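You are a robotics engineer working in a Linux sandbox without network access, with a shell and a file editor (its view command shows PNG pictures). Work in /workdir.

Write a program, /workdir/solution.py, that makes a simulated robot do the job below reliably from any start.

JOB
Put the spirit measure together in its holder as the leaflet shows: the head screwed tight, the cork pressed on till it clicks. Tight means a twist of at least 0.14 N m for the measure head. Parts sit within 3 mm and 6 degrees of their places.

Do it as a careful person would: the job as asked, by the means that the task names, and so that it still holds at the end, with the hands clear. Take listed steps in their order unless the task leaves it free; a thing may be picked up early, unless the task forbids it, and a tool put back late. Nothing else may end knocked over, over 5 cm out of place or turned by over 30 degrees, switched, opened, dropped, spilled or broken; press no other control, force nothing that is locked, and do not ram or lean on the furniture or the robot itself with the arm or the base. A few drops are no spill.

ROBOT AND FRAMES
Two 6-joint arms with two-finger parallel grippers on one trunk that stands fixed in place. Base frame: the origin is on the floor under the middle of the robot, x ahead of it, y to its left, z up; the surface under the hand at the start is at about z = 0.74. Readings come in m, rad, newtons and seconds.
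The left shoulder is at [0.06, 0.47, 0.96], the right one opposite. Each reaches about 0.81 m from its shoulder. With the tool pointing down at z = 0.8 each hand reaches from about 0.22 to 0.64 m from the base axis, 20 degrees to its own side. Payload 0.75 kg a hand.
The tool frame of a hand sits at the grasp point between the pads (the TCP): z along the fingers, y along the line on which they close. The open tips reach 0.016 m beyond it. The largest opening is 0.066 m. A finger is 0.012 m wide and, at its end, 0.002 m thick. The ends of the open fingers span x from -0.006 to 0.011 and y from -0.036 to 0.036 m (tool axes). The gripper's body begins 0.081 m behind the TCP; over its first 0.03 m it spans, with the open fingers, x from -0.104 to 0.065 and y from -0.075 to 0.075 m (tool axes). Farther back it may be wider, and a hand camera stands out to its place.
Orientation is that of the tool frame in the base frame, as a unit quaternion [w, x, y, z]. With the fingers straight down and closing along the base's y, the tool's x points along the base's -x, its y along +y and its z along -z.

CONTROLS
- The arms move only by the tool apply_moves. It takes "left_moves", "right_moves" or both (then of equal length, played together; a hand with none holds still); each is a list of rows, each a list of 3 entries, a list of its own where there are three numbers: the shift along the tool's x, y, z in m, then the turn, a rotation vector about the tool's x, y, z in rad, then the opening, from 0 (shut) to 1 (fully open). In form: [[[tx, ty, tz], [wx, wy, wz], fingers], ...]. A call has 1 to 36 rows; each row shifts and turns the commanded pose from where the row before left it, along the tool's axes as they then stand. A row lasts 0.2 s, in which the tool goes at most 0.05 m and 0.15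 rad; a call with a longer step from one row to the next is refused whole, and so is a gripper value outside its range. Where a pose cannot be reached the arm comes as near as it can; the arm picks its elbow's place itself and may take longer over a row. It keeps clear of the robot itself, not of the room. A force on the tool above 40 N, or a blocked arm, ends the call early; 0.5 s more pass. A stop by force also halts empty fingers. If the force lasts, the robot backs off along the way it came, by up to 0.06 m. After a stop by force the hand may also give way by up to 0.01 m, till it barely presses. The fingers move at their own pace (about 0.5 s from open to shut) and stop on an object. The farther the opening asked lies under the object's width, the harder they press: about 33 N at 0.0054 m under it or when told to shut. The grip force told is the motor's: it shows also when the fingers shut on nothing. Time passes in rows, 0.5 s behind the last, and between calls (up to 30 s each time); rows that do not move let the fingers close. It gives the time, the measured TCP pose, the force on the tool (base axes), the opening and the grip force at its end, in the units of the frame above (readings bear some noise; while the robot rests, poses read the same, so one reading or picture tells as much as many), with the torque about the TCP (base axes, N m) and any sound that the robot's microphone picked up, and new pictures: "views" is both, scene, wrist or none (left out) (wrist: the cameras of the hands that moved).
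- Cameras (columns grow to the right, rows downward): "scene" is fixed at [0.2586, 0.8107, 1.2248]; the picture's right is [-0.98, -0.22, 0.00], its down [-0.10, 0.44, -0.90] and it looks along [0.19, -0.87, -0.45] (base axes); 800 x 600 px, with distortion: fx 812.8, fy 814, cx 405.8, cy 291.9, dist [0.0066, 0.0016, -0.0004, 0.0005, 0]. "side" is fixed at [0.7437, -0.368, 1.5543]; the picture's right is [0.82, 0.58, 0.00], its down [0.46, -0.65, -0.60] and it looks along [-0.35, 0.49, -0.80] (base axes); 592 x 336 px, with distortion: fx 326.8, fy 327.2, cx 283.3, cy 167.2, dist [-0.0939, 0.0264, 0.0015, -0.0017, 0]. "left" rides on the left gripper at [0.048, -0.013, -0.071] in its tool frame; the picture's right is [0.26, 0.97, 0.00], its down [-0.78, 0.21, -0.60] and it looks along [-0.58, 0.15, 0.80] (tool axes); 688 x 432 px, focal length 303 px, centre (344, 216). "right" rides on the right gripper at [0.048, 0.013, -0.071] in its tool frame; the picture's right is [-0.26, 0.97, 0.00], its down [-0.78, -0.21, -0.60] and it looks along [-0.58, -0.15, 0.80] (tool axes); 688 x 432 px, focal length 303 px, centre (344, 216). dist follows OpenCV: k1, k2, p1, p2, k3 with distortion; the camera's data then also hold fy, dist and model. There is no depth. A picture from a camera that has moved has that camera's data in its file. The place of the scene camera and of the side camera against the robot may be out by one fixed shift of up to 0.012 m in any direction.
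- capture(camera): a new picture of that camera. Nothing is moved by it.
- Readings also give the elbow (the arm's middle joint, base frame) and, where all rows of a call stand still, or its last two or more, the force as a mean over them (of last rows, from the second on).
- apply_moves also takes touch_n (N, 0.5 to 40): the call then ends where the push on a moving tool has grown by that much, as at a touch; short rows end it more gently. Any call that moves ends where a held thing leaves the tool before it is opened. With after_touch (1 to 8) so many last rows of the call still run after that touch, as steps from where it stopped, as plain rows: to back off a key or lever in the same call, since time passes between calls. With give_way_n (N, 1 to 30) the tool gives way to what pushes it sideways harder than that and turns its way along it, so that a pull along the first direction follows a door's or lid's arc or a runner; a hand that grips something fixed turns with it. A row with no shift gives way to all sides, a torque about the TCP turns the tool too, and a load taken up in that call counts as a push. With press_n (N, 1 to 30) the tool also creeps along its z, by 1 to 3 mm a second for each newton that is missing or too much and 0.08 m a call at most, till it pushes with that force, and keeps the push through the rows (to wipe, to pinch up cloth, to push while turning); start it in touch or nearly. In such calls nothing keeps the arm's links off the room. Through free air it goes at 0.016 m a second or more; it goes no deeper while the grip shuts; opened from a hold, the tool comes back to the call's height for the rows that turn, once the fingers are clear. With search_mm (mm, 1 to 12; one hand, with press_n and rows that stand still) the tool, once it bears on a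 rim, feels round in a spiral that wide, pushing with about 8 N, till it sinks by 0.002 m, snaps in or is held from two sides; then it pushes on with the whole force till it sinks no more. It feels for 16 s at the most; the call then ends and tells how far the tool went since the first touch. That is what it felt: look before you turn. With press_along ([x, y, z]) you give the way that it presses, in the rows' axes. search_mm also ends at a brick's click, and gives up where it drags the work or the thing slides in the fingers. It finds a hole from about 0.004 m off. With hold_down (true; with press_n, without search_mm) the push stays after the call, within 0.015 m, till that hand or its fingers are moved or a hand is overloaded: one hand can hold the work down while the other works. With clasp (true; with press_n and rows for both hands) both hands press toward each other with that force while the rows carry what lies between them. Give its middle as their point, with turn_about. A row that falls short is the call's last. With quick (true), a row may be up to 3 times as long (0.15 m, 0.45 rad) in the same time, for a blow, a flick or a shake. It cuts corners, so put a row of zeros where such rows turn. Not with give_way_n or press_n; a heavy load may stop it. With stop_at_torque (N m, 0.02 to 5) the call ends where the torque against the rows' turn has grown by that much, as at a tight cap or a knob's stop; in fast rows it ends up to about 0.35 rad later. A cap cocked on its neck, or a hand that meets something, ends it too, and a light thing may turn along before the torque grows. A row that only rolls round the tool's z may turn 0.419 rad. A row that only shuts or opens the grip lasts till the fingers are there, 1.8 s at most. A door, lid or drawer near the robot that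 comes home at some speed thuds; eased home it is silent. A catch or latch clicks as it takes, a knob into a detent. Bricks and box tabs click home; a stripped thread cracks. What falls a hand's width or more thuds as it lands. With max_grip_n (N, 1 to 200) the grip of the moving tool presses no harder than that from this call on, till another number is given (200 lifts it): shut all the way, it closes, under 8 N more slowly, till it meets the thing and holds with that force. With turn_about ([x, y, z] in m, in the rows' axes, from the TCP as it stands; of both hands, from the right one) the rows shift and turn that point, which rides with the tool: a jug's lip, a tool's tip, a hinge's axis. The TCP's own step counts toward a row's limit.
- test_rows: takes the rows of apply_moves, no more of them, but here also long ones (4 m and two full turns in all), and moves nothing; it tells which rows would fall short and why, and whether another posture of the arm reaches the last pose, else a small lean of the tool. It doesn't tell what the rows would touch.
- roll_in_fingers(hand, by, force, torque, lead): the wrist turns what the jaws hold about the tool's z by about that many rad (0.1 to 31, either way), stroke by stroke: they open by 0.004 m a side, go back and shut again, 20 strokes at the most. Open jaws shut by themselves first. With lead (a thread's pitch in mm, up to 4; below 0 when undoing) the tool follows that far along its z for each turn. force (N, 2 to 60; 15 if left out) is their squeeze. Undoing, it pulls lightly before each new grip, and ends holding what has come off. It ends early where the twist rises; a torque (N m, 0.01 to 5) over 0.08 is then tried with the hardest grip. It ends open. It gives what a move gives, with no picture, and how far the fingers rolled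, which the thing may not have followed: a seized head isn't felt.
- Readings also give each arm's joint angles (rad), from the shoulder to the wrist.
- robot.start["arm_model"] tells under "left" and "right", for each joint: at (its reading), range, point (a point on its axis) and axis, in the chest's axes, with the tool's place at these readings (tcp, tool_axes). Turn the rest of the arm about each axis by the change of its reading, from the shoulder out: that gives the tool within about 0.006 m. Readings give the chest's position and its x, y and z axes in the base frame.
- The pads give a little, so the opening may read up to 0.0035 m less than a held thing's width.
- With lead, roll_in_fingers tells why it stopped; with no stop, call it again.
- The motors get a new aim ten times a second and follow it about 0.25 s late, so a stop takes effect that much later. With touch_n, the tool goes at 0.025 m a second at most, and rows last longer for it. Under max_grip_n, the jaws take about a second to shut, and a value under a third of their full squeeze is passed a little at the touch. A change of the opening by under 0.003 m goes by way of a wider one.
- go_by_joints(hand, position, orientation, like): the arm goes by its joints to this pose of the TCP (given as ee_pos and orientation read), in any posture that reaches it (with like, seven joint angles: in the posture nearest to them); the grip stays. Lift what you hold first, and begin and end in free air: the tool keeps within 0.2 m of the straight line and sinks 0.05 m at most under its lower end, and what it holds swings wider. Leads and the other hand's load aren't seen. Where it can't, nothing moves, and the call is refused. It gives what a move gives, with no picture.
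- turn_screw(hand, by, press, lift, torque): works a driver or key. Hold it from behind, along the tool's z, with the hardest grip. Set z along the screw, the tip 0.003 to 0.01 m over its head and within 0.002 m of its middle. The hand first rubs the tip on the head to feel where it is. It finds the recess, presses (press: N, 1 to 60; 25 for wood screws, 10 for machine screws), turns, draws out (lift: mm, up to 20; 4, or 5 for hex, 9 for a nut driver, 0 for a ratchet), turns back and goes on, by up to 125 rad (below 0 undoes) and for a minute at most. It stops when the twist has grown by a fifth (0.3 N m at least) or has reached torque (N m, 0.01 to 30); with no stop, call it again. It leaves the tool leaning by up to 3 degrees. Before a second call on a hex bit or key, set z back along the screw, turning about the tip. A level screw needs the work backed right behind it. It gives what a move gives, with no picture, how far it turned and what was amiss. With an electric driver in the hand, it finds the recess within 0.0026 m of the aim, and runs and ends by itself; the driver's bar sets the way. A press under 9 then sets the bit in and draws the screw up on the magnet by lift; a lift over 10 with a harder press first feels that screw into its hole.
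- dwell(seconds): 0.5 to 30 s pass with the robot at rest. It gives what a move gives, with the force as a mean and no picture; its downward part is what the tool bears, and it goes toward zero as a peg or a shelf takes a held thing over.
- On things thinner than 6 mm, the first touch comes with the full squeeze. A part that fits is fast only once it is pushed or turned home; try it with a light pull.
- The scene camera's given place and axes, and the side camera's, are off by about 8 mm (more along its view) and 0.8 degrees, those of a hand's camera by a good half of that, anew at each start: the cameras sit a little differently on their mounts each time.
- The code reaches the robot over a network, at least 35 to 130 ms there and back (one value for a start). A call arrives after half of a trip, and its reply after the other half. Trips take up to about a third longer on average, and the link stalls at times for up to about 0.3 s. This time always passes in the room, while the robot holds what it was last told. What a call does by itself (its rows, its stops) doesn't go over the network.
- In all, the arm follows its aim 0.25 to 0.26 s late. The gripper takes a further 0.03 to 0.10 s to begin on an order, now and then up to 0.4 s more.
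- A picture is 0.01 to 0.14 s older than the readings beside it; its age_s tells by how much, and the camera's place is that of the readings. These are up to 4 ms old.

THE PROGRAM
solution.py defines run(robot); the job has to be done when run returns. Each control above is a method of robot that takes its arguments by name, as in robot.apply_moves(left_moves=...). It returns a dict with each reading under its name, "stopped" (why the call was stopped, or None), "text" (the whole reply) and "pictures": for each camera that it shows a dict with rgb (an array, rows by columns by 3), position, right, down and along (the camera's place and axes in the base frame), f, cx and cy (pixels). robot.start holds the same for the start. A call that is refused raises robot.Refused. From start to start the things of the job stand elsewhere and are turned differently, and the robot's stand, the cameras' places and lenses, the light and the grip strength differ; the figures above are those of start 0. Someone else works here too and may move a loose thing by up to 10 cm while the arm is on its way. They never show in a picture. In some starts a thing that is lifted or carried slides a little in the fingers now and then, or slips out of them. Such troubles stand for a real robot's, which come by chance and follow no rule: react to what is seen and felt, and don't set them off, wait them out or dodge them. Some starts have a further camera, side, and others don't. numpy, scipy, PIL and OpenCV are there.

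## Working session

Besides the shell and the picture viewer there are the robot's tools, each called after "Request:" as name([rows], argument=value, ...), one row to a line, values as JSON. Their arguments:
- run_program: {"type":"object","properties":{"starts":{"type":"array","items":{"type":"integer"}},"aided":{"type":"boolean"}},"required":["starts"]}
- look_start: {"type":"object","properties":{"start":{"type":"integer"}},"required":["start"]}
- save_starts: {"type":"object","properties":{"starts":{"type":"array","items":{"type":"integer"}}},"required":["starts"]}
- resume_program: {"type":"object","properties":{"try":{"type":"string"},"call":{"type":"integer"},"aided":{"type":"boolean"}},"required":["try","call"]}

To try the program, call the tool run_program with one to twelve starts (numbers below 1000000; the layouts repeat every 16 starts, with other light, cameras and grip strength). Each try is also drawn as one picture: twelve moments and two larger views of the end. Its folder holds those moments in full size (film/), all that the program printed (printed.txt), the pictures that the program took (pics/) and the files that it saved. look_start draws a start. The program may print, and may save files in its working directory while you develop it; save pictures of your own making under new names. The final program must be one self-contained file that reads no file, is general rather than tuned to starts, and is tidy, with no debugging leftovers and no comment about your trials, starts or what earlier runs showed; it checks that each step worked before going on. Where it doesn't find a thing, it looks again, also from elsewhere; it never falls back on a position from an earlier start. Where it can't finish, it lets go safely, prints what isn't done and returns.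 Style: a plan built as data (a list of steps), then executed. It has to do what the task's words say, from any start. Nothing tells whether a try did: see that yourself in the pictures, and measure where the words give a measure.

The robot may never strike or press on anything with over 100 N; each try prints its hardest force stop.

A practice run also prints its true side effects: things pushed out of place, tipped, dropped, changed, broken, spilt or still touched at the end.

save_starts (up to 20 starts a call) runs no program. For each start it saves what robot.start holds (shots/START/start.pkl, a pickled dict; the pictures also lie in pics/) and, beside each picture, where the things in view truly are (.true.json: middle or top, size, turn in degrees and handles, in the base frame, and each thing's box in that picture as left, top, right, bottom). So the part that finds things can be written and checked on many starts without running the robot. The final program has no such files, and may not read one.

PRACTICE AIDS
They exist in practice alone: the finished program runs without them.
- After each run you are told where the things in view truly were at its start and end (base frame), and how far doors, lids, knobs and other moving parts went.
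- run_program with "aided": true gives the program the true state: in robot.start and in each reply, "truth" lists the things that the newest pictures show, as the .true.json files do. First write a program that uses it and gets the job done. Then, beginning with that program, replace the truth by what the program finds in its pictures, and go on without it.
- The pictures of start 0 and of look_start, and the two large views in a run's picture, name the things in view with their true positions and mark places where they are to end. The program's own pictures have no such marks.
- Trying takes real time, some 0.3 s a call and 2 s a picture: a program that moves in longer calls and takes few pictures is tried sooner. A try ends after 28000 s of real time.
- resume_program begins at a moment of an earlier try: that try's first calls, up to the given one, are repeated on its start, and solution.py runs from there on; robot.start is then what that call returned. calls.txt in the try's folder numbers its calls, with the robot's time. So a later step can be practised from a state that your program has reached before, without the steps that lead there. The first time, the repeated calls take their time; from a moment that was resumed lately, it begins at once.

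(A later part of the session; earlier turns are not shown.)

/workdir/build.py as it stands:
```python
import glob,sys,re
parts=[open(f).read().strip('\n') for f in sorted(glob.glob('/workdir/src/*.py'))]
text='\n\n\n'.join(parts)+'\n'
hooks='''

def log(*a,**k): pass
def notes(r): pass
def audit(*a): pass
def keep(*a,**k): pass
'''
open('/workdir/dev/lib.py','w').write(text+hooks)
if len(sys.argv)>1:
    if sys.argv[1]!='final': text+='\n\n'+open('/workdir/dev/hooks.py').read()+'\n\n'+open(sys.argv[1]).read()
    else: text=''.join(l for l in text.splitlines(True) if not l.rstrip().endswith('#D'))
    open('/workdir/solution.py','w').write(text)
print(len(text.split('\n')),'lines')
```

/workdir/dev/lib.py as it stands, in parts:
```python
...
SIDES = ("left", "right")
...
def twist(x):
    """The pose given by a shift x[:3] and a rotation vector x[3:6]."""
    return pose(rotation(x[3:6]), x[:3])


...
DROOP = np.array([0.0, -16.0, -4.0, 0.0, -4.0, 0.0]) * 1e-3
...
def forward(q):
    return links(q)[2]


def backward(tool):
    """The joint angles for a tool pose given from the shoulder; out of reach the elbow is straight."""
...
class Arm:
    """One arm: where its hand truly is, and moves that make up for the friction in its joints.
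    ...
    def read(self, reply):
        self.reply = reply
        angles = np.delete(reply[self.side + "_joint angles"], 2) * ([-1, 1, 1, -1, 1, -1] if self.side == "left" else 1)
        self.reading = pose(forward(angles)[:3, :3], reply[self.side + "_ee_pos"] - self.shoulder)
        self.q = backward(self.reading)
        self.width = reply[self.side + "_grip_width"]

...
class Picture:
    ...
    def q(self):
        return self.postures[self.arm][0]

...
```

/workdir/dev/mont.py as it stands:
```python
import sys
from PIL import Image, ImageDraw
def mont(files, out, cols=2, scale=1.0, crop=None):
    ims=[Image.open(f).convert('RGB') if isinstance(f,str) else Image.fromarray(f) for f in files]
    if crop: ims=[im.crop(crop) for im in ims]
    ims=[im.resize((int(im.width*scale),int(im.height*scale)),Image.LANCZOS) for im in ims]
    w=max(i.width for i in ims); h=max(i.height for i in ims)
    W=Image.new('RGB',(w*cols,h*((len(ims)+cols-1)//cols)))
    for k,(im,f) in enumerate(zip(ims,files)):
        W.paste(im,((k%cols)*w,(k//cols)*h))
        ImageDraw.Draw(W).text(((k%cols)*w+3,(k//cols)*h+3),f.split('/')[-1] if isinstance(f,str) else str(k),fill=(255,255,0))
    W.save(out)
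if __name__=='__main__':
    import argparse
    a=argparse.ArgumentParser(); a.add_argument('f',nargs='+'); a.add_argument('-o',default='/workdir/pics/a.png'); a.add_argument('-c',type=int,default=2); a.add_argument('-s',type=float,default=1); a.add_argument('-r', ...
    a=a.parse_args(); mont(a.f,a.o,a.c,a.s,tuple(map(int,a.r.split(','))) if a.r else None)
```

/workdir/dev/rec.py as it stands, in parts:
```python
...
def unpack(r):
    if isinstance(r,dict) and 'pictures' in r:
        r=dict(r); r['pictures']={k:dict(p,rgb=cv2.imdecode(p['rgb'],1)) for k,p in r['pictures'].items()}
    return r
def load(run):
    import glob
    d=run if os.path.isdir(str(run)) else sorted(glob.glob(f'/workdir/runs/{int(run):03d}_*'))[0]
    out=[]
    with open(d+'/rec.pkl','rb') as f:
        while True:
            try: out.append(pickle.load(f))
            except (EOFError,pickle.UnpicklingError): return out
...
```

View /workdir/pics/a.png

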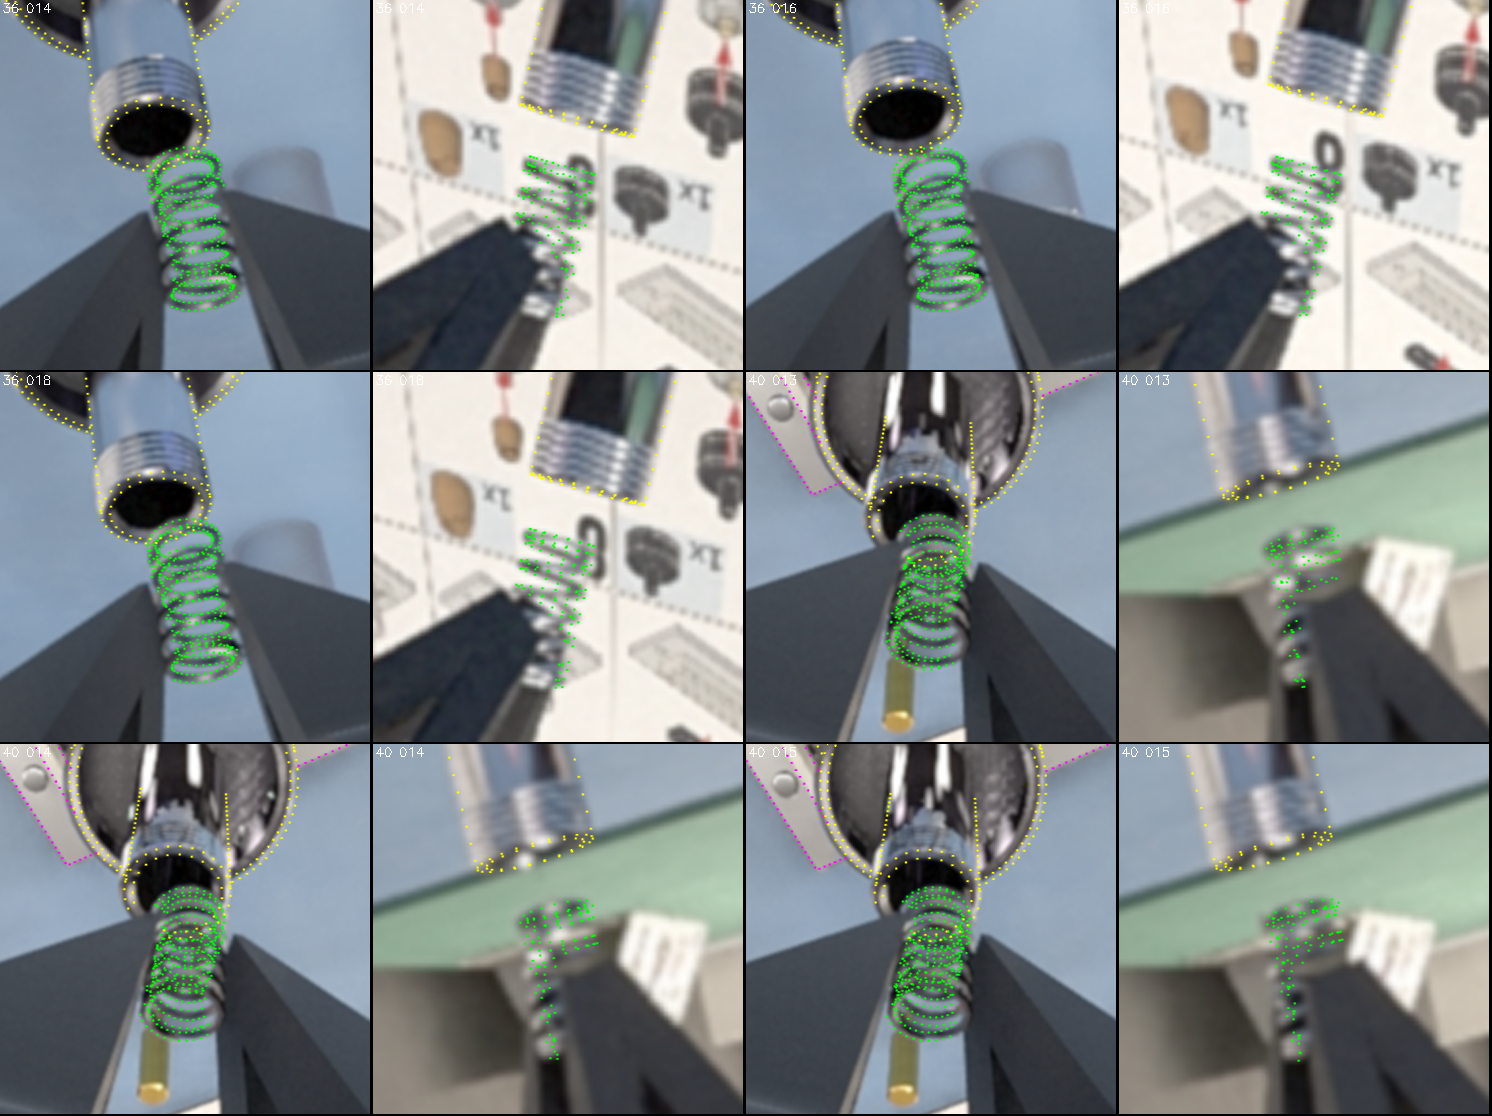

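```bash
cd /workdir/dev; cat mock.py; cat > fr2.py <<'E'
"""identify the play of each joint per try, from runs of small steps"""
from dv import *
import rec,sys,glob
from scipy.optimize import least_squares
np.set_printoptions(precision=1,suppress=True,linewidth=200)
class R: pass
def seqs(d,side):
    L=rec.load(d); r=R(); r.start=rec.unpack(L[0][2]); a=Arm(r,side); out=[]; aim=None; cur=[]
    for n,kw,rep in L[1:]:
        if not isinstance(rep,dict) or side+'_ee_pos' not in rep: continue
        rows=kw.get(side+'_moves')
        if n=='note' or not rows: continue
        q0=a.q.copy(); a.read(rep)
        if aim is None: aim=forward(q0+DROOP); cur=[]
        cmds=[]
        for t,w,_ in rows: aim=aim@twist(np.r_[t,w]); cmds.append(backward(aim))
        if rep['stopped'] or 'out of reach' in rep['text']:
            out.append(cur); aim=None; continue
        cur.append((np.array(cmds),q0,a.q.copy(),rep['time'],a.reading[:3,3]+a.shoulder,rep[side+'_grip_width']))
    out.append(cur); return out
if __name__=='__main__':
  for d in sorted(glob.glob('../runs/022_*')):
    for side in SIDES:
        S=seqs(d,side)[0]
        C=np.array([s[0][-1] for s in S]); Q0=np.array([s[1] for s in S]); Q=np.array([s[2] for s in S]); T=np.array([s[3] for s in S]); n=np.array([len(s[0]) for s in S])
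        lead=(C-Q)*1e3; dq=(Q-Q0)*1e3; res=[]
        for j in range(6):
            # pairs of a small move up and a small move down close in time
            v=[]
            for k in range(len(S)):
                if n[k]<=3 and dq[k,j]>1.5:
                    m=[i for i in range(max(0,k-8),min(len(S),k+8)) if n[i]<=3 and dq[i,j]<-1.5 and np.abs(Q[i]-Q[k]).max()<.1]
                    if m: v.append((lead[k,j]-np.median(lead[m,j]))/2)
            res.append('%4.1f±%3.1f(%d)'%(np.median(v),1.5*np.median(np.abs(v-np.median(v))),len(v)) if v else '   -   ')
        print(d[-2:],side[0],' '.join(res))
E
python fr2.py
```

```text
"""dev only: kinematic stand-in for the robot"""
import pickle, numpy as np, lib
from lib import *
class Mock:
    class Refused(Exception): pass
    def __init__(s,start=0):
        s.start=pickle.load(open(f'/workdir/shots/{start}/start.pkl','rb')); s.t=0; s.A={k:Arm(s,k) for k in SIDES}; s.q={k:s.A[k].q.copy() for k in SIDES}; s.aim={k:s.A[k].aim.copy() for k in SIDES}; s.w={k:.066 for k in SIDES}; s.rows=0; s.calls=0
    def reply(s,pics=()):
        r=dict(s.start,stopped=None,text='',time=round(s.t,1),pictures={k:s.start['pictures'][k] for k in pics}); s.calls+=1
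        for k in SIDES:
            r[k+'_ee_pos']=np.round(forward(s.q[k])[:3,3]+s.A[k].shoulder,4); r[k+'_joint angles']=np.round(np.insert(s.q[k]*([-1,1,1,-1,1,-1] if k=='left' else 1),2,0),3); r[k+'_grip_width']=s.w[k]
        return r
    def apply_moves(s,**kw):
        for k in SIDES:
            for t,w,g in kw.get(k+'_moves',()):
                s.aim[k]=s.aim[k]@twist(np.r_[t,w]); c=backward(s.aim[k]); s.t+=.2; s.rows+=1
                if c[2]<.25 or c[4]<.1 or c[1]>1.22: print('MOCK limit',k,c)
                c=c-DROOP*.8; s.q[k]=np.clip(s.q[k],c-BACKLASH*1.25,c+BACKLASH*1.25); s.w[k]=g*.066
        s.t+=.6; return s.reply()
    def capture(s,camera): return s.reply([camera])
32 l  2.3±1.1(4)  2.1±2.5(11)  4.8±5.5(64)  1.1±1.9(23)  2.3±3.7(22)  0.1±1.2(21)
32 r  1.7±0.6(4)  3.7±1.2(8)  5.7±2.5(31)  1.3±2.4(13)  2.0±3.2(10)  0.0±2.1(19)
34 l  1.8±0.7(7)  4.2±0.6(5)  5.5±2.3(21)  3.2±1.1(4)  0.0±2.5(15)  2.1±1.4(4)
34 r  1.2±1.2(9) -0.4±0.0(1)  6.1±4.7(47) -3.4±0.3(2)  0.3±3.8(18) -0.4±3.1(9)
35 l  2.3±1.0(11)  9.1±4.4(13)  3.0±3.5(51)  1.0±1.7(20) -0.6±3.2(31)  1.2±3.0(34)
35 r  2.1±0.5(7)  3.1±2.0(13)  5.3±6.2(67) -0.2±2.4(24)  1.9±2.2(37) -0.9±2.9(49)
36 l    -       -       -       -       -       -   
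36 r  2.1±0.4(22)  0.7±2.8(17)  4.7±3.2(157)  1.1±1.4(138)  1.8±2.3(58)  0.0±2.5(61)
39 l -0.8±0.0(1)  9.8±9.8(6)  7.4±2.4(26) -0.8±3.3(4)  4.5±4.0(6)  2.0±0.7(16)
39 r  2.2±0.3(7) 11.9±0.9(6)  6.0±2.7(47)  0.8±2.9(44)  0.8±3.4(11)  1.9±3.8(43)
40 l  2.5±0.9(4)  1.4±2.1(31)  7.3±4.7(130) -1.1±2.2(12)  2.5±2.8(53)  1.4±3.3(21)
40 r  1.5±0.2(8)    -     4.0±5.8(37)  0.4±2.6(41)  0.5±3.2(20)  1.0±4.8(30)
42 l  1.7±0.9(5)  3.3±0.2(11)  4.5±3.2(31)  1.5±2.5(21)  1.7±2.1(26)  1.2±3.0(22)
42 r  2.0±0.5(20)  0.9±5.5(22)  3.2±4.4(105)  0.3±2.6(33)  0.6±2.3(60)  0.2±2.8(58)
44 l  2.2±0.2(4)  2.3±3.8(14)  3.7±3.9(30)  0.3±2.3(34) -0.2±3.0(15) -0.2±3.4(33)
44 r  1.9±0.9(26)  3.2±3.3(39)  8.1±5.3(179)  0.0±2.5(103)  1.8±3.4(82)  0.8±2.9(65)
```

```bash
cd /workdir; wc -l src/*.py dev/hooks.py dev/tail2.py build.py; cat src/00_head.py src/10_geometry.py src/20_arm.py
```

```text
   36 src/00_head.py
   83 src/10_geometry.py
  192 src/20_arm.py
  255 src/30_vision.py
  122 src/40_shapes.py
  136 src/50_cell.py
  143 src/60_find.py
  152 src/70_calibrate.py
   89 src/75_survey.py
  101 src/80_plan.py
  177 src/82_watch.py
  237 src/85_actions.py
   94 src/87_fasten.py
   57 src/95_job.py
   32 dev/hooks.py
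   23 dev/tail2.py
   16 build.py
 1945 total
"""Assemble the spirit measure in its holder.

The arms first calibrate themselves on the holder, which is screwed to the table.
Every part is found, gripped, lined up and checked by fitting its outline to pictures.
Lengths are in metres, except in the tables of shapes, which are in millimetres.
"""
import copy
import functools
from dataclasses import dataclass

import cv2
import numpy as np
from scipy.optimize import least_squares
from scipy.spatial import cKDTree

MM = 1e-3
TABLE = 0.74
SIDES = ("left", "right")
UP = np.array([0.0, 0.0, 1.0])
TCP = np.zeros(3)


class Trouble(Exception):
    """A step did not work out."""


class BadGrip(Trouble):
    """A part cannot be put in as the hand holds it."""


class Lost(Trouble):
    """A part is not where it should be; `near` is where it was last."""

    def __init__(self, name, near):
        super().__init__(f"the {name} is not where it should be")
        self.name, self.near = name, near
# ---------------------------------------------------------------- geometry

def pose(rotation=None, position=(0, 0, 0)):
    out = np.eye(4)
    out[:3, 3] = position
    if rotation is not None:
        out[:3, :3] = rotation
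    return out


def shifted(frame, by):
    return pose(frame[:3, :3], frame[:3, 3] + by)


def inverse(frame):
    return pose(frame[:3, :3].T, -frame[:3, :3].T @ frame[:3, 3])


def apply(frame, points):
    return points @ frame[:3, :3].T + frame[:3, 3]


def rotation(vector):
    return cv2.Rodrigues(np.array(vector, float))[0]


def rotation_vector(matrix):
    axis = np.array([matrix[2, 1] - matrix[1, 2], matrix[0, 2] - matrix[2, 0], matrix[1, 0] - matrix[0, 1]]) / 2
    sine, cosine = norm(axis), (np.trace(matrix) - 1) / 2
    if sine < 1e-6:
        return axis if cosine > 0 else cv2.Rodrigues(matrix)[0].ravel()
    return axis * np.arctan2(sine, cosine) / sine


def twist(x):
    """The pose given by a shift x[:3] and a rotation vector x[3:6]."""
    return pose(rotation(x[3:6]), x[:3])


def between(a, b, share):
    turn = rotation(share * rotation_vector(a[:3, :3].T @ b[:3, :3]))
    return pose(a[:3, :3] @ turn, a[:3, 3] + share * (b[:3, 3] - a[:3, 3]))


def apart(a, b):
    """The distance and the angle between two poses."""
    return norm(a[:3, 3] - b[:3, 3]), norm(rotation_vector(a[:3, :3].T @ b[:3, :3]))


def about_y(angle):
    c, s = np.cos(angle), np.sin(angle)
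    return np.array([[c, 0, s], [0, 1, 0], [-s, 0, c]])


def about_z(angle):
    c, s = np.cos(angle), np.sin(angle)
    return np.array([[c, -s, 0], [s, c, 0], [0, 0, 1]])


def pointing(heading, tilt):
    """The tool's orientation with level jaws, tilted from straight down toward a heading."""
    return about_z(heading) @ about_y(np.pi - tilt)


def norm(vector):
    return float(np.linalg.norm(vector))


def unit(vectors):
    return vectors / (np.linalg.norm(vectors, axis=-1, keepdims=True) + 1e-12)


def wrap(angle, period=2 * np.pi):
    return (angle + period / 2) % period - period / 2


def bearing(vector):
    return float(np.arctan2(vector[1], vector[0]))


def slopes_of(function, x):
    value = function(x)
    return np.array([function(x + 1e-6 * axis) - value for axis in np.eye(len(x))]).T / 1e-6
# ---------------------------------------------------------------- the arms

UPPER_ARM = np.array([0.05955, 0.0, 0.3])
FOREARM = 0.3
HAND = 0.1997
OPENING = 0.066
LOWEST = np.array([-2.0, -1.2, 0.62, -2.3, 0.3, -2.8])
HIGHEST = np.array([2.0, 1.14, 2.7, 2.3, 2.05, 2.8])
BACKLASH = np.array([2.5, 17.0, 6.5, 2.5, 4.0, 2.5]) * 1e-3
DROOP = np.array([0.0, -16.0, -4.0, 0.0, -4.0, 0.0]) * 1e-3
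STIFFNESS = np.array([43.0, 265.0, 227.0, 10.4, 37.0, 10.4])


def links(q):
    """The elbow, the wrist and the tool's pose, from the shoulder, at the joint angles q."""
    upper = about_z(q[0]) @ about_y(q[1])
    fore = upper @ about_y(q[2])
    hand = fore @ about_z(q[3]) @ about_y(q[4]) @ about_z(q[5])
    elbow = upper @ UPPER_ARM
    wrist = elbow + fore[:, 2] * FOREARM
    return elbow, wrist, pose(hand, wrist + hand[:, 2] * HAND)


def forward(q):
    return links(q)[2]


def backward(tool):
    """The joint angles for a tool pose given from the shoulder; out of reach the elbow is straight."""
    wrist = tool[:3, 3] - tool[:3, 2] * HAND
    upper, crook = norm(UPPER_ARM), np.arctan2(UPPER_ARM[0], UPPER_ARM[2])
    bend = np.arccos(np.clip((wrist @ wrist - upper ** 2 - FOREARM ** 2) / (2 * upper * FOREARM), -1, 1))
    lean = np.arctan2(norm(wrist[:2]), wrist[2]) - np.arctan2(FOREARM * np.sin(bend), upper + FOREARM * np.cos(bend))
    hand = (about_z(bearing(wrist)) @ about_y(lean + bend)).T @ tool[:3, :3]
    return np.array([bearing(wrist), lean - crook, bend + crook, bearing(hand[:, 2]),
                     np.arccos(np.clip(hand[2, 2], -1, 1)), np.arctan2(hand[2, 1], -hand[2, 0])])


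def leeway(q):
    """How far, in radians, the joints are inside their comfortable range."""
    return float(min((q - LOWEST).min(), (HIGHEST - q).min()))


class Arm:
    """One arm: where its hand truly is, and moves that make up for the friction in its joints.

    `errors` holds the joints' offsets, the misplacement of the arm's foot and that of its camera.
    `load` names the part in the hand, and `held` is its pose in the tool's frame.
    """

    def __init__(self, robot, side):
        self.robot, self.side = robot, side
        self.shoulder = np.add(robot.start["chest position"], robot.start["arm_model"][side]["point"][1])
        self.errors = np.zeros(18)
        self.partner = self.view = self.load = self.load_width = self.held = None
        self.read(robot.start)
        self.aim = forward(self.q + DROOP)
        self.jaws = min(self.width, OPENING)
        self.mount = inverse(shifted(self.reading, self.shoulder)) @ camera_pose(robot.start["pictures"][side])

    def read(self, reply):
        self.reply = reply
        angles = np.delete(reply[self.side + "_joint angles"], 2) * ([-1, 1, 1, -1, 1, -1] if self.side == "left" else 1)
        self.reading = pose(forward(angles)[:3, :3], reply[self.side + "_ee_pos"] - self.shoulder)
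        self.q = backward(self.reading)
        self.width = reply[self.side + "_grip_width"]

    def tool_at(self, q, errors=None):
        errors = self.errors if errors is None else errors
        return shifted(twist(errors[6:12]) @ forward(q + errors[:6]), self.shoulder)

    def camera_in_tool(self, errors=None):
        return self.mount @ twist((self.errors if errors is None else errors)[12:])

    def camera_at(self, q, errors=None):
        return self.tool_at(q, errors) @ self.camera_in_tool(errors)

    def joints_for(self, tool):
        return backward(inverse(twist(self.errors[6:12])) @ shifted(tool, -self.shoulder)) - self.errors[:6]

    @property
    def tool(self):
        return self.tool_at(self.q)

    @property
    def force(self):
        return np.array(self.reply[self.side + "_contact_force"])

    @property
    def lead(self):
        """How far each joint's command is ahead of it; the joint sticks until that exceeds its backlash."""
        return backward(self.aim) - DROOP - self.q

    def send(self, aims, jaws=None, free=True, **options):
        """Play commanded poses. In free air, what the joints then did tells where the command truly is."""
        self.jaws = self.jaws if jaws is None else float(np.clip(jaws, 0, OPENING))
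        rows, before = [], self.q
        for aim in aims:
            start = self.aim
            distance, angle = apart(start, aim)
            count = int(max(distance / 0.045, angle / 0.14)) + 1
            for k in range(1, count + 1):
                goal = aim if k == count else between(start, aim, k / count)
                step = inverse(self.aim) @ goal
                step = np.round(np.r_[step[:3, 3], rotation_vector(step[:3, :3])], 4)
                rows.append([step[:3].tolist(), step[3:].tolist(), self.jaws / OPENING])
                self.aim = self.aim @ twist(step)
        for k in range(0, len(rows), 36):
            self.read(self.robot.apply_moves(**{self.side + "_moves": rows[k:k + 36]}, **options))
            self.partner.read(self.reply)
            stopped = self.reply["stopped"] or "out of reach" in self.reply["text"]
            if stopped:
                log("STOP", self.side, self.reply["stopped"], [l for l in self.reply["text"].split("\n") if "reach" in l])  #D
                self.aim = forward(self.q + DROOP)
            if self.load:
                self.check_load(stopped)
            if stopped:
                return False
        if free:
            lead, moved = self.lead, self.q - before
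            trust = np.clip(moved * np.sign(lead) / 0.02, 0, 1)
            lead = np.clip(lead + trust * (np.sign(lead) * BACKLASH - lead), -BACKLASH, BACKLASH)
            self.aim = forward(self.q + DROOP + lead)
        return True

    def check_load(self, wait):
        if wait:
            self.read(self.robot.dwell(seconds=1.0))
        if self.width < self.load_width - 0.004:
            name, self.load = self.load, None
            raise Lost(name, self.tool[:3, 3])

    def follow(self, path, **options):
        """Go through joint angles, leading each joint by its friction."""
        aims, q, lead = [], self.q, self.lead
        for goal in path:
            lead = np.where(np.abs(goal - q) > 5e-4, np.sign(goal - q) * BACKLASH, lead)
            aims.append(forward(goal + DROOP + lead))
            q = goal
        return self.send(aims + aims[-1:], **options)

    def slide(self, goal, point, step=0.006, **options):
        """Take a point of the tool straight to a goal. The command only shifts, as that moves the hand most evenly."""
        start, aim, q, aims = apply(self.tool, point), self.aim, self.q, []
        offset = q + np.clip(self.lead, -BACKLASH, BACKLASH) - backward(aim)
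        count = int(norm(goal - start) / step) + 1
        for k in range(count):
            for _ in range(40):
                command = backward(aim) + offset
                rest = np.clip(q, command - BACKLASH, command + BACKLASH)
                miss = start + (goal - start) * (k + 1) / count - apply(self.tool_at(rest), point)
                if norm(miss) < 0.1 * MM:
                    break
                aim = shifted(aim, 0.8 * miss)
            if norm(miss) > 0.003:
                raise Trouble(f"the {self.side} arm does not reach that far")
            aims.append(aim)
            q = rest
        return self.send(aims, **options)

    def creep(self, goal, point, way, within):
        """Bring a point of the tool to a goal in free air, along a way in ever shorter steps, correcting across it."""
        owed = 0.0
        for attempt in range(14):
            here = apply(self.tool, point)
            gap = (goal - here) @ way
            across = goal - here - way * gap
            if abs(gap) < 1.5 * MM and norm(across) < within * (1 + attempt / 14):
                return True
            ahead = min(gap * (0.6 if gap > 0.006 else 0.4), 0.025)
            if owed > 0.014 or not self.slide(here + 0.75 * across + way * ahead, point):
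                log("  creep blocked", round(gap * 1e3, 1))  #D
                break
            gone = (apply(self.tool, point) - here) @ way
            owed = 0.0 if gone > 0.4 * ahead else owed + ahead - gone
        return False

    def settle(self, goal, point, within):
        """Nudge a point of the tool until it hangs right over a goal, by less than 3 mm."""
        for attempt in range(30):
            miss = goal + UP * 1.5 * MM - apply(self.tool, point)
            if abs(miss[2]) < 1.5 * MM and norm(miss[:2]) < within * (1 + attempt / 30):
                break
            self.slide(apply(self.tool, point) + miss * (0.7, 0.7, 0.5), point)
        log("  settle", attempt, np.round(miss * 1e3, 1))  #D

    def pushing(self, aim, point, force):
        """A commanded pose, changed so that a point of the tool pushes with some more force."""
        return forward(backward(aim) + force @ slopes_of(lambda q: apply(forward(q), point), self.q) / STIFFNESS)

    def grip(self, jaws, force=200):
        self.send([self.aim] * 3, jaws=jaws, free=False, max_grip_n=force)
```

```bash
cd /workdir; cat src/80_plan.py src/82_watch.py
```

```text
# ---------------------------------------------------------------- choosing grips

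@dataclass(frozen=True)
class Part:
    """How a part is held and put in; in millimetres and newtons, and heights are those of its lower end."""
    name: str
    grip: float      # how far up the part the fingers take it
    depth: float     # how far beyond the TCP they touch it
    width: float     # what the jaws then read
    squeeze: float
    base: str        # what it goes on
    seat: float      # where it ends, above that base
    release: float   # above the seat: where it is let go,
    mouth: float     # where the fit gets close,
    clear: float     # where it is clear of everything,
    proud: float     # and how high it may be seen to stand when it is in


PAD = 3.0
TILTS = np.arange(0.1, 1.25, 0.125)
HEADINGS = np.arange(36) * np.pi / 18
HOVER = 0.010
BACK_OFF = 0.07


@dataclass
class Choice:
    """An arm, its tool's pose in the part's frame, and the part's turn about its axis where it is put."""
    cost: float
    arm: Arm
    grasp: np.ndarray
    turn: float


def pad_point(part):
    return np.array([PAD, 0, part.depth]) * MM


def grasp_of(part, heading, tilt):
    turn = pointing(heading, tilt)
    return pose(turn, UP * part.grip * MM - turn @ pad_point(part))


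def jaws_for(part):
    return min(OPENING, (part.width + 22) * MM)


def backed(tool, by):
    return shifted(tool, -by * tool[:3, 2])


def strain(cell, arm, part, tool, rise, ignore, caution=1.0):
    """The cost of working at a tool pose that is left upward and backward; the finger ends may near what is ignored."""
    poses = [tool, shifted(tool, UP * rise), backed(tool, BACK_OFF)]
    slack = min(leeway(arm.joints_for(one)) for one in poses)
    if slack < 0.2 * caution - 0.18:
        return np.inf
    cloud = hand_cloud(arm.side, round(jaws_for(part) / MM))
    ends = cloud[:, 2] > -0.012
    room = cell.distance(apply(tool, cloud[ends]), ignore) + 0.004
    room = min(room, apply(tool, cloud[ends])[:, 2].min() - TABLE + 0.008)
    for one in (tool, shifted(tool, UP * 0.03), backed(tool, 0.035), backed(tool, BACK_OFF)):
        room = min(room, cell.distance(apply(one, cloud[~ends]), [part.name]))
    if room < 0.006 * caution:
        return np.inf
    askew = wrap(bearing(-tool[:3, 0] + tool[:3, 2]) - bearing(tool[:3, 3] - arm.shoulder))
    return np.exp(-slack / 0.1) + 2 * np.exp(-room / 0.008) + 0.05 * askew ** 2 + 2 * tool[2, 1] ** 2


def over_holder(cell, frame):
    return norm((frame - cell.places["holder"])[:2, 3]) < 0.045


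def choose(cell, part, seat, heights):
    """The best way to take a part from where it is to a seat; heights are of release and of clearance."""
    place, best = cell.places[part.name], None
    under = [part.name, "table"] + ["board"] * (part.name == "seal") + cell.built * over_holder(cell, place)
    release, rise = shifted(seat, UP * heights[0]), heights[1] - heights[0] + HOVER + 0.005
    keyed = part.name == "body" and heights[1] > 0
    for arm, tilt in [(arm, tilt) for arm in cell.arms for tilt in TILTS]:
        headings = HEADINGS if place[2, 2] > 0.45 else [bearing(place[2, :3]) + np.pi]
        grasps = [grasp_of(part, heading, tilt) for heading in headings]
        taking = np.array([strain(cell, arm, part, place @ grasp, 0.04, under) for grasp in grasps])
        if taking.min() < np.inf:
            putting = np.array([strain(cell, arm, part, release @ grasp_of(part, heading, tilt), rise,
                                       cell.built + [part.name, "table"]) for heading in HEADINGS])
            turns = wrap(HEADINGS - np.array(headings)[:, None])
            costs = taking[:, None] + putting + 0.5 * (tilt - 0.3) ** 2
            if keyed:
                costs[np.abs(wrap(turns, np.pi)) > 0.09] = np.inf
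                turns = np.round(turns / np.pi) * np.pi
            i, j = np.unravel_index(costs.argmin(), costs.shape)
            if costs[i, j] < (best.cost if best else np.inf):
                best = Choice(costs[i, j], arm, grasps[i], turns[i, j])
    if best is None:
        raise Trouble(f"the {part.name} cannot be reached")
    return best


def seat_of(cell, part):
    return cell.places[part.base] @ pose(None, UP * part.seat * MM)
# ---------------------------------------------------------------- watching the work

NUDGE = [0.001] * 3 + [0.004] * 3
SWAY = [0.0005, 0.0005, 0.0002, 0.004, 0.004, 0.004]
SHOWN = 0.3
CLOSE_UP = {"spring": "coil"}
SPIN = {"body": 0.05, "spring": 0.3}
PHASES = {"body": (0, -0.15, 0.15, -0.3, 0.3), "spring": (0, 2.1, 4.2)}
SIZE_DOUBT = 0.02
HANGING = {"seal": (0.25, 0.5, 0.75, 1.0), "spring": (0.25,), "chamber": (0.12,), "body": (0.12,)}


def turned(frame, turn, centre=None):
    """A pose turned by a rotation vector in the room's axes, about a point or else about its own origin."""
    centre = frame[:3, 3] if centre is None else centre
    return pose(rotation(turn) @ frame[:3, :3], centre + rotation(turn) @ (frame[:3, 3] - centre))


def lean_of(frame):
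    return float(np.arccos(np.clip(frame[2, 2], -1, 1)))


def sight_up(cell, arm, name):
    """Correct a loose part's place by a picture from the hand that is about to take it."""
    picture, frame = cell.picture(arm.side), cell.places[name]
    keep("sight_up", cell, name=name, pictures=[picture])  #D
    turns = span(0.15, 0.05) if lean_of(frame) > 1.2 else [0]
    frames = [turned(frame, UP * turn) for turn in turns]

    def fitted(start):
        def moved(x):
            return shifted(turned(start, UP * x[3]), x[:3])

        x, _, tally = fit(lambda x: [sight_of(picture, name, moved(x), cell.places)],
                          [0.002, 0.002, 0.0007, 0.05 if len(turns) > 1 else 1e-4], [5, 4, 3, 2])
        return share(tally) * min(1, 0.5 + np.mean(tint_match(name, moved(x), np.zeros((1, 3)), picture))), moved(x)

    starts = [max(sweep(name, frames, within, 0.001, [picture], 2.0, cell.places), key=lambda pair: pair[0])[1]
              for within in (0, 0.002, 0.005, 0.012)]
    score, place = max(map(fitted, starts), key=lambda pair: pair[0])
    log("  sight", name, round(score, 2), np.round((place - frame)[:3, 3] * 1e3, 1))  #D
    if score < SHOWN:
        raise Lost(name, frame[:3, 3])
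    cell.places[name] = place


def lined_up(picture, anchors, others):
    """The picture, with its camera shifted so that the anchors show where they are known to be."""
    shifts = lattice(span(0.003, 0.0005), span(0.003, 0.0005), [0])
    agreement = np.zeros(len(shifts))
    for name, frame in anchors.items():
        sight = sight_of(picture, name, frame, others).trace()
        agreement += sight.match(shifts, 1.5)[0] if len(sight.points) else 0
    best = shifts[np.argmax(agreement * (1 - 0.1 * (shifts ** 2).sum(1) / 0.003 ** 2))]
    return picture.moved(picture.pose @ pose(None, -best))


def steadied(pictures, built, solid):
    """The pictures, with their cameras so placed that the assembly shows where it is known to be.

    Each camera may be slightly off, and the body may have moved in the holder, which counts as a move of them all.
    """
    anchors = {name: frame for name, frame in built.items() if name in ("holder", "body", "head")}
    pictures = [lined_up(picture, anchors, solid) for picture in pictures]
    foot = built.get("body", built["holder"])

    def views(x, swayed):
        sway = foot @ twist(x[:6] * swayed) @ inverse(foot)
        return [picture.moved(sway @ shifted(turned(picture.pose, nudge[3:], foot[:3, 3] + UP * 0.07), nudge[:3]))
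                for picture, nudge in zip(pictures, x[6:].reshape(-1, 6))]

    def sights(x):
        return [sight_of(view, name, frame, solid) for name, frame in anchors.items() for view in views(x, name != "holder")]

    x, _, tally = fit(sights, SWAY + NUDGE * len(pictures), [4, 3, 2, 2])
    keep("anchors", None, sights=sights(x))  #D
    log("  anchors", " ".join("%d/%d" % tuple(t) for t in tally), end="")  #D
    return views(x, True)


def observe(cell, name, guesses, shifts, pictures):
    """The pose of a part at the assembly, and how well it shows; it is near one of some guesses, likeliest the first."""
    keep("observe", cell, name=name, guesses=guesses, shifts=shifts, pictures=pictures)  #D
    built = {other: cell.places[other] for other in cell.built if other != name}
    solid = {other: frame for other, frame in built.items() if other != "spring"}
    pictures = steadied(pictures, built, {**solid, name: guesses[0]})
    shape = CLOSE_UP.get(name, name)

    def oddness(frame, shift):
        angle = apart(frame, guesses[0])[1] if name == "body" else np.arccos(min(1, frame[:3, 2] @ guesses[0][:3, 2]))
        return 8 * np.minimum(np.linalg.norm(shift, axis=-1), 0.008) + 0.15 * min(0.4, angle)

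    def fitted(start):
        def frame_at(x):
            return shifted(turned(start, start[:3, :3] @ x[3:6], middle(name, start)), x[:3])

        def sights(x):
            frame = frame_at(x)
            return [sight_of(view, shape, shifted(frame, (middle(name, start) - view.pose[:3, 3]) * nearer), solid)
                    for view, nearer in zip(pictures, x[6:])]

        sigma = [0.002] * 3 + [0.03, 0.03, SPIN.get(name, 1e-4)] + [SIZE_DOUBT] * len(pictures)
        x, _, tally = fit(sights, sigma, [3, 2, 2, 2] if shape == name else [2, 1.5, 1.5])
        weights = np.minimum(tally[:, 1], 40) + 1e-9
        score = weights @ [share(one) for one in tally] / weights.sum()
        return score - oddness(frame_at(x), frame_at(x)[:3, 3] - guesses[0][:3, 3]), score, frame_at(x), tally, sights(x), x

    scores = np.array([scan(shape, guess, shifts, pictures, 1.5, solid) - oddness(guess, shifts) for guess in guesses])
    order = np.unravel_index(np.argsort(-scores, None)[:300], scores.shape)
    starts = peaks([(scores[i, j], shifted(guesses[i], shifts[j])) for i, j in zip(*order)], 4, 0.002)
    _, score, frame, tally, sights, x = max(map(fitted, starts + guesses[:1]), key=lambda result: result[0])
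    keep("overlay", cell, name=name, sights=sights)  #D
    log(" |", name, round(score, 2), " ".join("%d/%d" % tuple(t) for t in tally), "moved", np.round((frame - guesses[0])[:3, 3] * 1e3, 1), "axis", frame[:2, 2].round(2), "size", (x[6:] * 100).round(1))  #D
    return frame, score


def watch(cell, arm, name, frame):
    """Take the other hand to where its camera sees a part from the side, across this hand's line of sight."""
    observer, target = arm.partner, frame[:3, 3] + frame[:3, 2] * HEIGHT[name] / 4
    across = unit(np.cross(target - arm.camera_at(arm.q)[:3, 3], UP))

    def promise(q):
        ray = target - observer.camera_at(q)[:3, 3]
        return (across @ unit(ray * (1, 1, 0.5))) ** 4 / (ray @ ray)

    def worth(q):
        view = copy.copy(observer.view)
        view.cover, view.postures = view.cover.copy(), {arm: (arm.q, arm.width), observer: (q, OPENING)}
        view.update()
        built = {other: cell.places[other] for other in cell.built}
        sights = [sight_of(view, other, place, {**built, name: frame}).trace()
                  for other, place in ((name, frame), (PARTS[name].base, built[PARTS[name].base]))]
        return promise(q) * np.prod([np.sqrt(np.abs(sight.normals[:, 0]).sum() + 1) for sight in sights])

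    options = sorted(cell.viewpoints(observer, target, (0.16, 0.33), 600, (0.3, 1.3)), key=promise)[-25:]
    if not options:
        raise Trouble(f"the {observer.side} hand cannot watch the {name}")
    cell.travel(observer, max(options, key=worth), OPENING)
    log("  watch", len(options), np.round(observer.camera_at(observer.q)[:3, 3] - target, 2), "own", np.round(arm.camera_at(arm.q)[:3, 3] - target, 2))  #D


def phases(name, frames):
    """Guesses for a part's pose, each at the turns about its axis that would show."""
    return [frame @ pose(about_z(turn)) for frame in frames for turn in PHASES.get(name, [0])]


def measure_load(cell, arm, slid=0.008, leant=0.3, trust=1.0):
    """See how the part sits in the hand, at the assembly; it may have slid and leant that far.

    A small change, which may be noise, is taken over only as far as it is trusted.
    """
    pictures = [cell.picture(side) for side in (arm.side, arm.partner.side)]
    tool, name = arm.tool_at(pictures[0].q), arm.load
    before, pads = tool @ arm.held, apply(tool, pad_point(PARTS[name]))
    guesses = [turned(before, tool[:3, 1] * lean, pads) for lean in sorted(span(leant, 0.06), key=abs)]
    shifts = lattice(span(slid, 0.001), span(0.002, 0.001), span(slid, 0.001)) @ tool[:3, :3].T
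    frame, score = observe(cell, name, phases(name, guesses), shifts, pictures)
    audit(cell, name, frame, cell.robot.last)  #D
    if score > SHOWN:
        same = apart(before, frame)[0] < 0.0025 and before[:3, 2] @ frame[:3, 2] > np.cos(0.07)
        arm.held = inverse(tool) @ (between(before, frame, trust) if same else frame)
    return score > SHOWN


def measure_seated(cell, part):
    """See how a part that was let go sits in the assembly, or hangs on its rim; None if it doesn't show there."""
    seat, pictures = seat_of(cell, part), [cell.picture(side) for side in SIDES]
    square = pose(cell.places[part.name][:3, :3] if part.name == "body" else seat[:3, :3], seat[:3, 3])
    heights = np.arange(30 if part.name == "spring" else -10, part.mouth + 3) * MM
    results = [observe(cell, part.name, phases(part.name, [square]), lattice(span(0.002, 0.001), span(0.002, 0.001), heights), pictures)]
    if part.name in HANGING and results[0][1] < 0.45:
        top = shifted(seat, UP * (part.mouth - 2) * MM)
        guesses = [turned(top, about_z(way)[:, 0] * lean) for lean in HANGING[part.name] for way in HEADINGS[::2]]
        results.append(observe(cell, part.name, [top] + guesses, lattice(*[span(0.006, 0.0012)] * 3), pictures))
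    frame, score = max(results, key=lambda result: result[1])
    audit(cell, part.name, frame, cell.robot.last)  #D
    return frame if score > SHOWN else None
```

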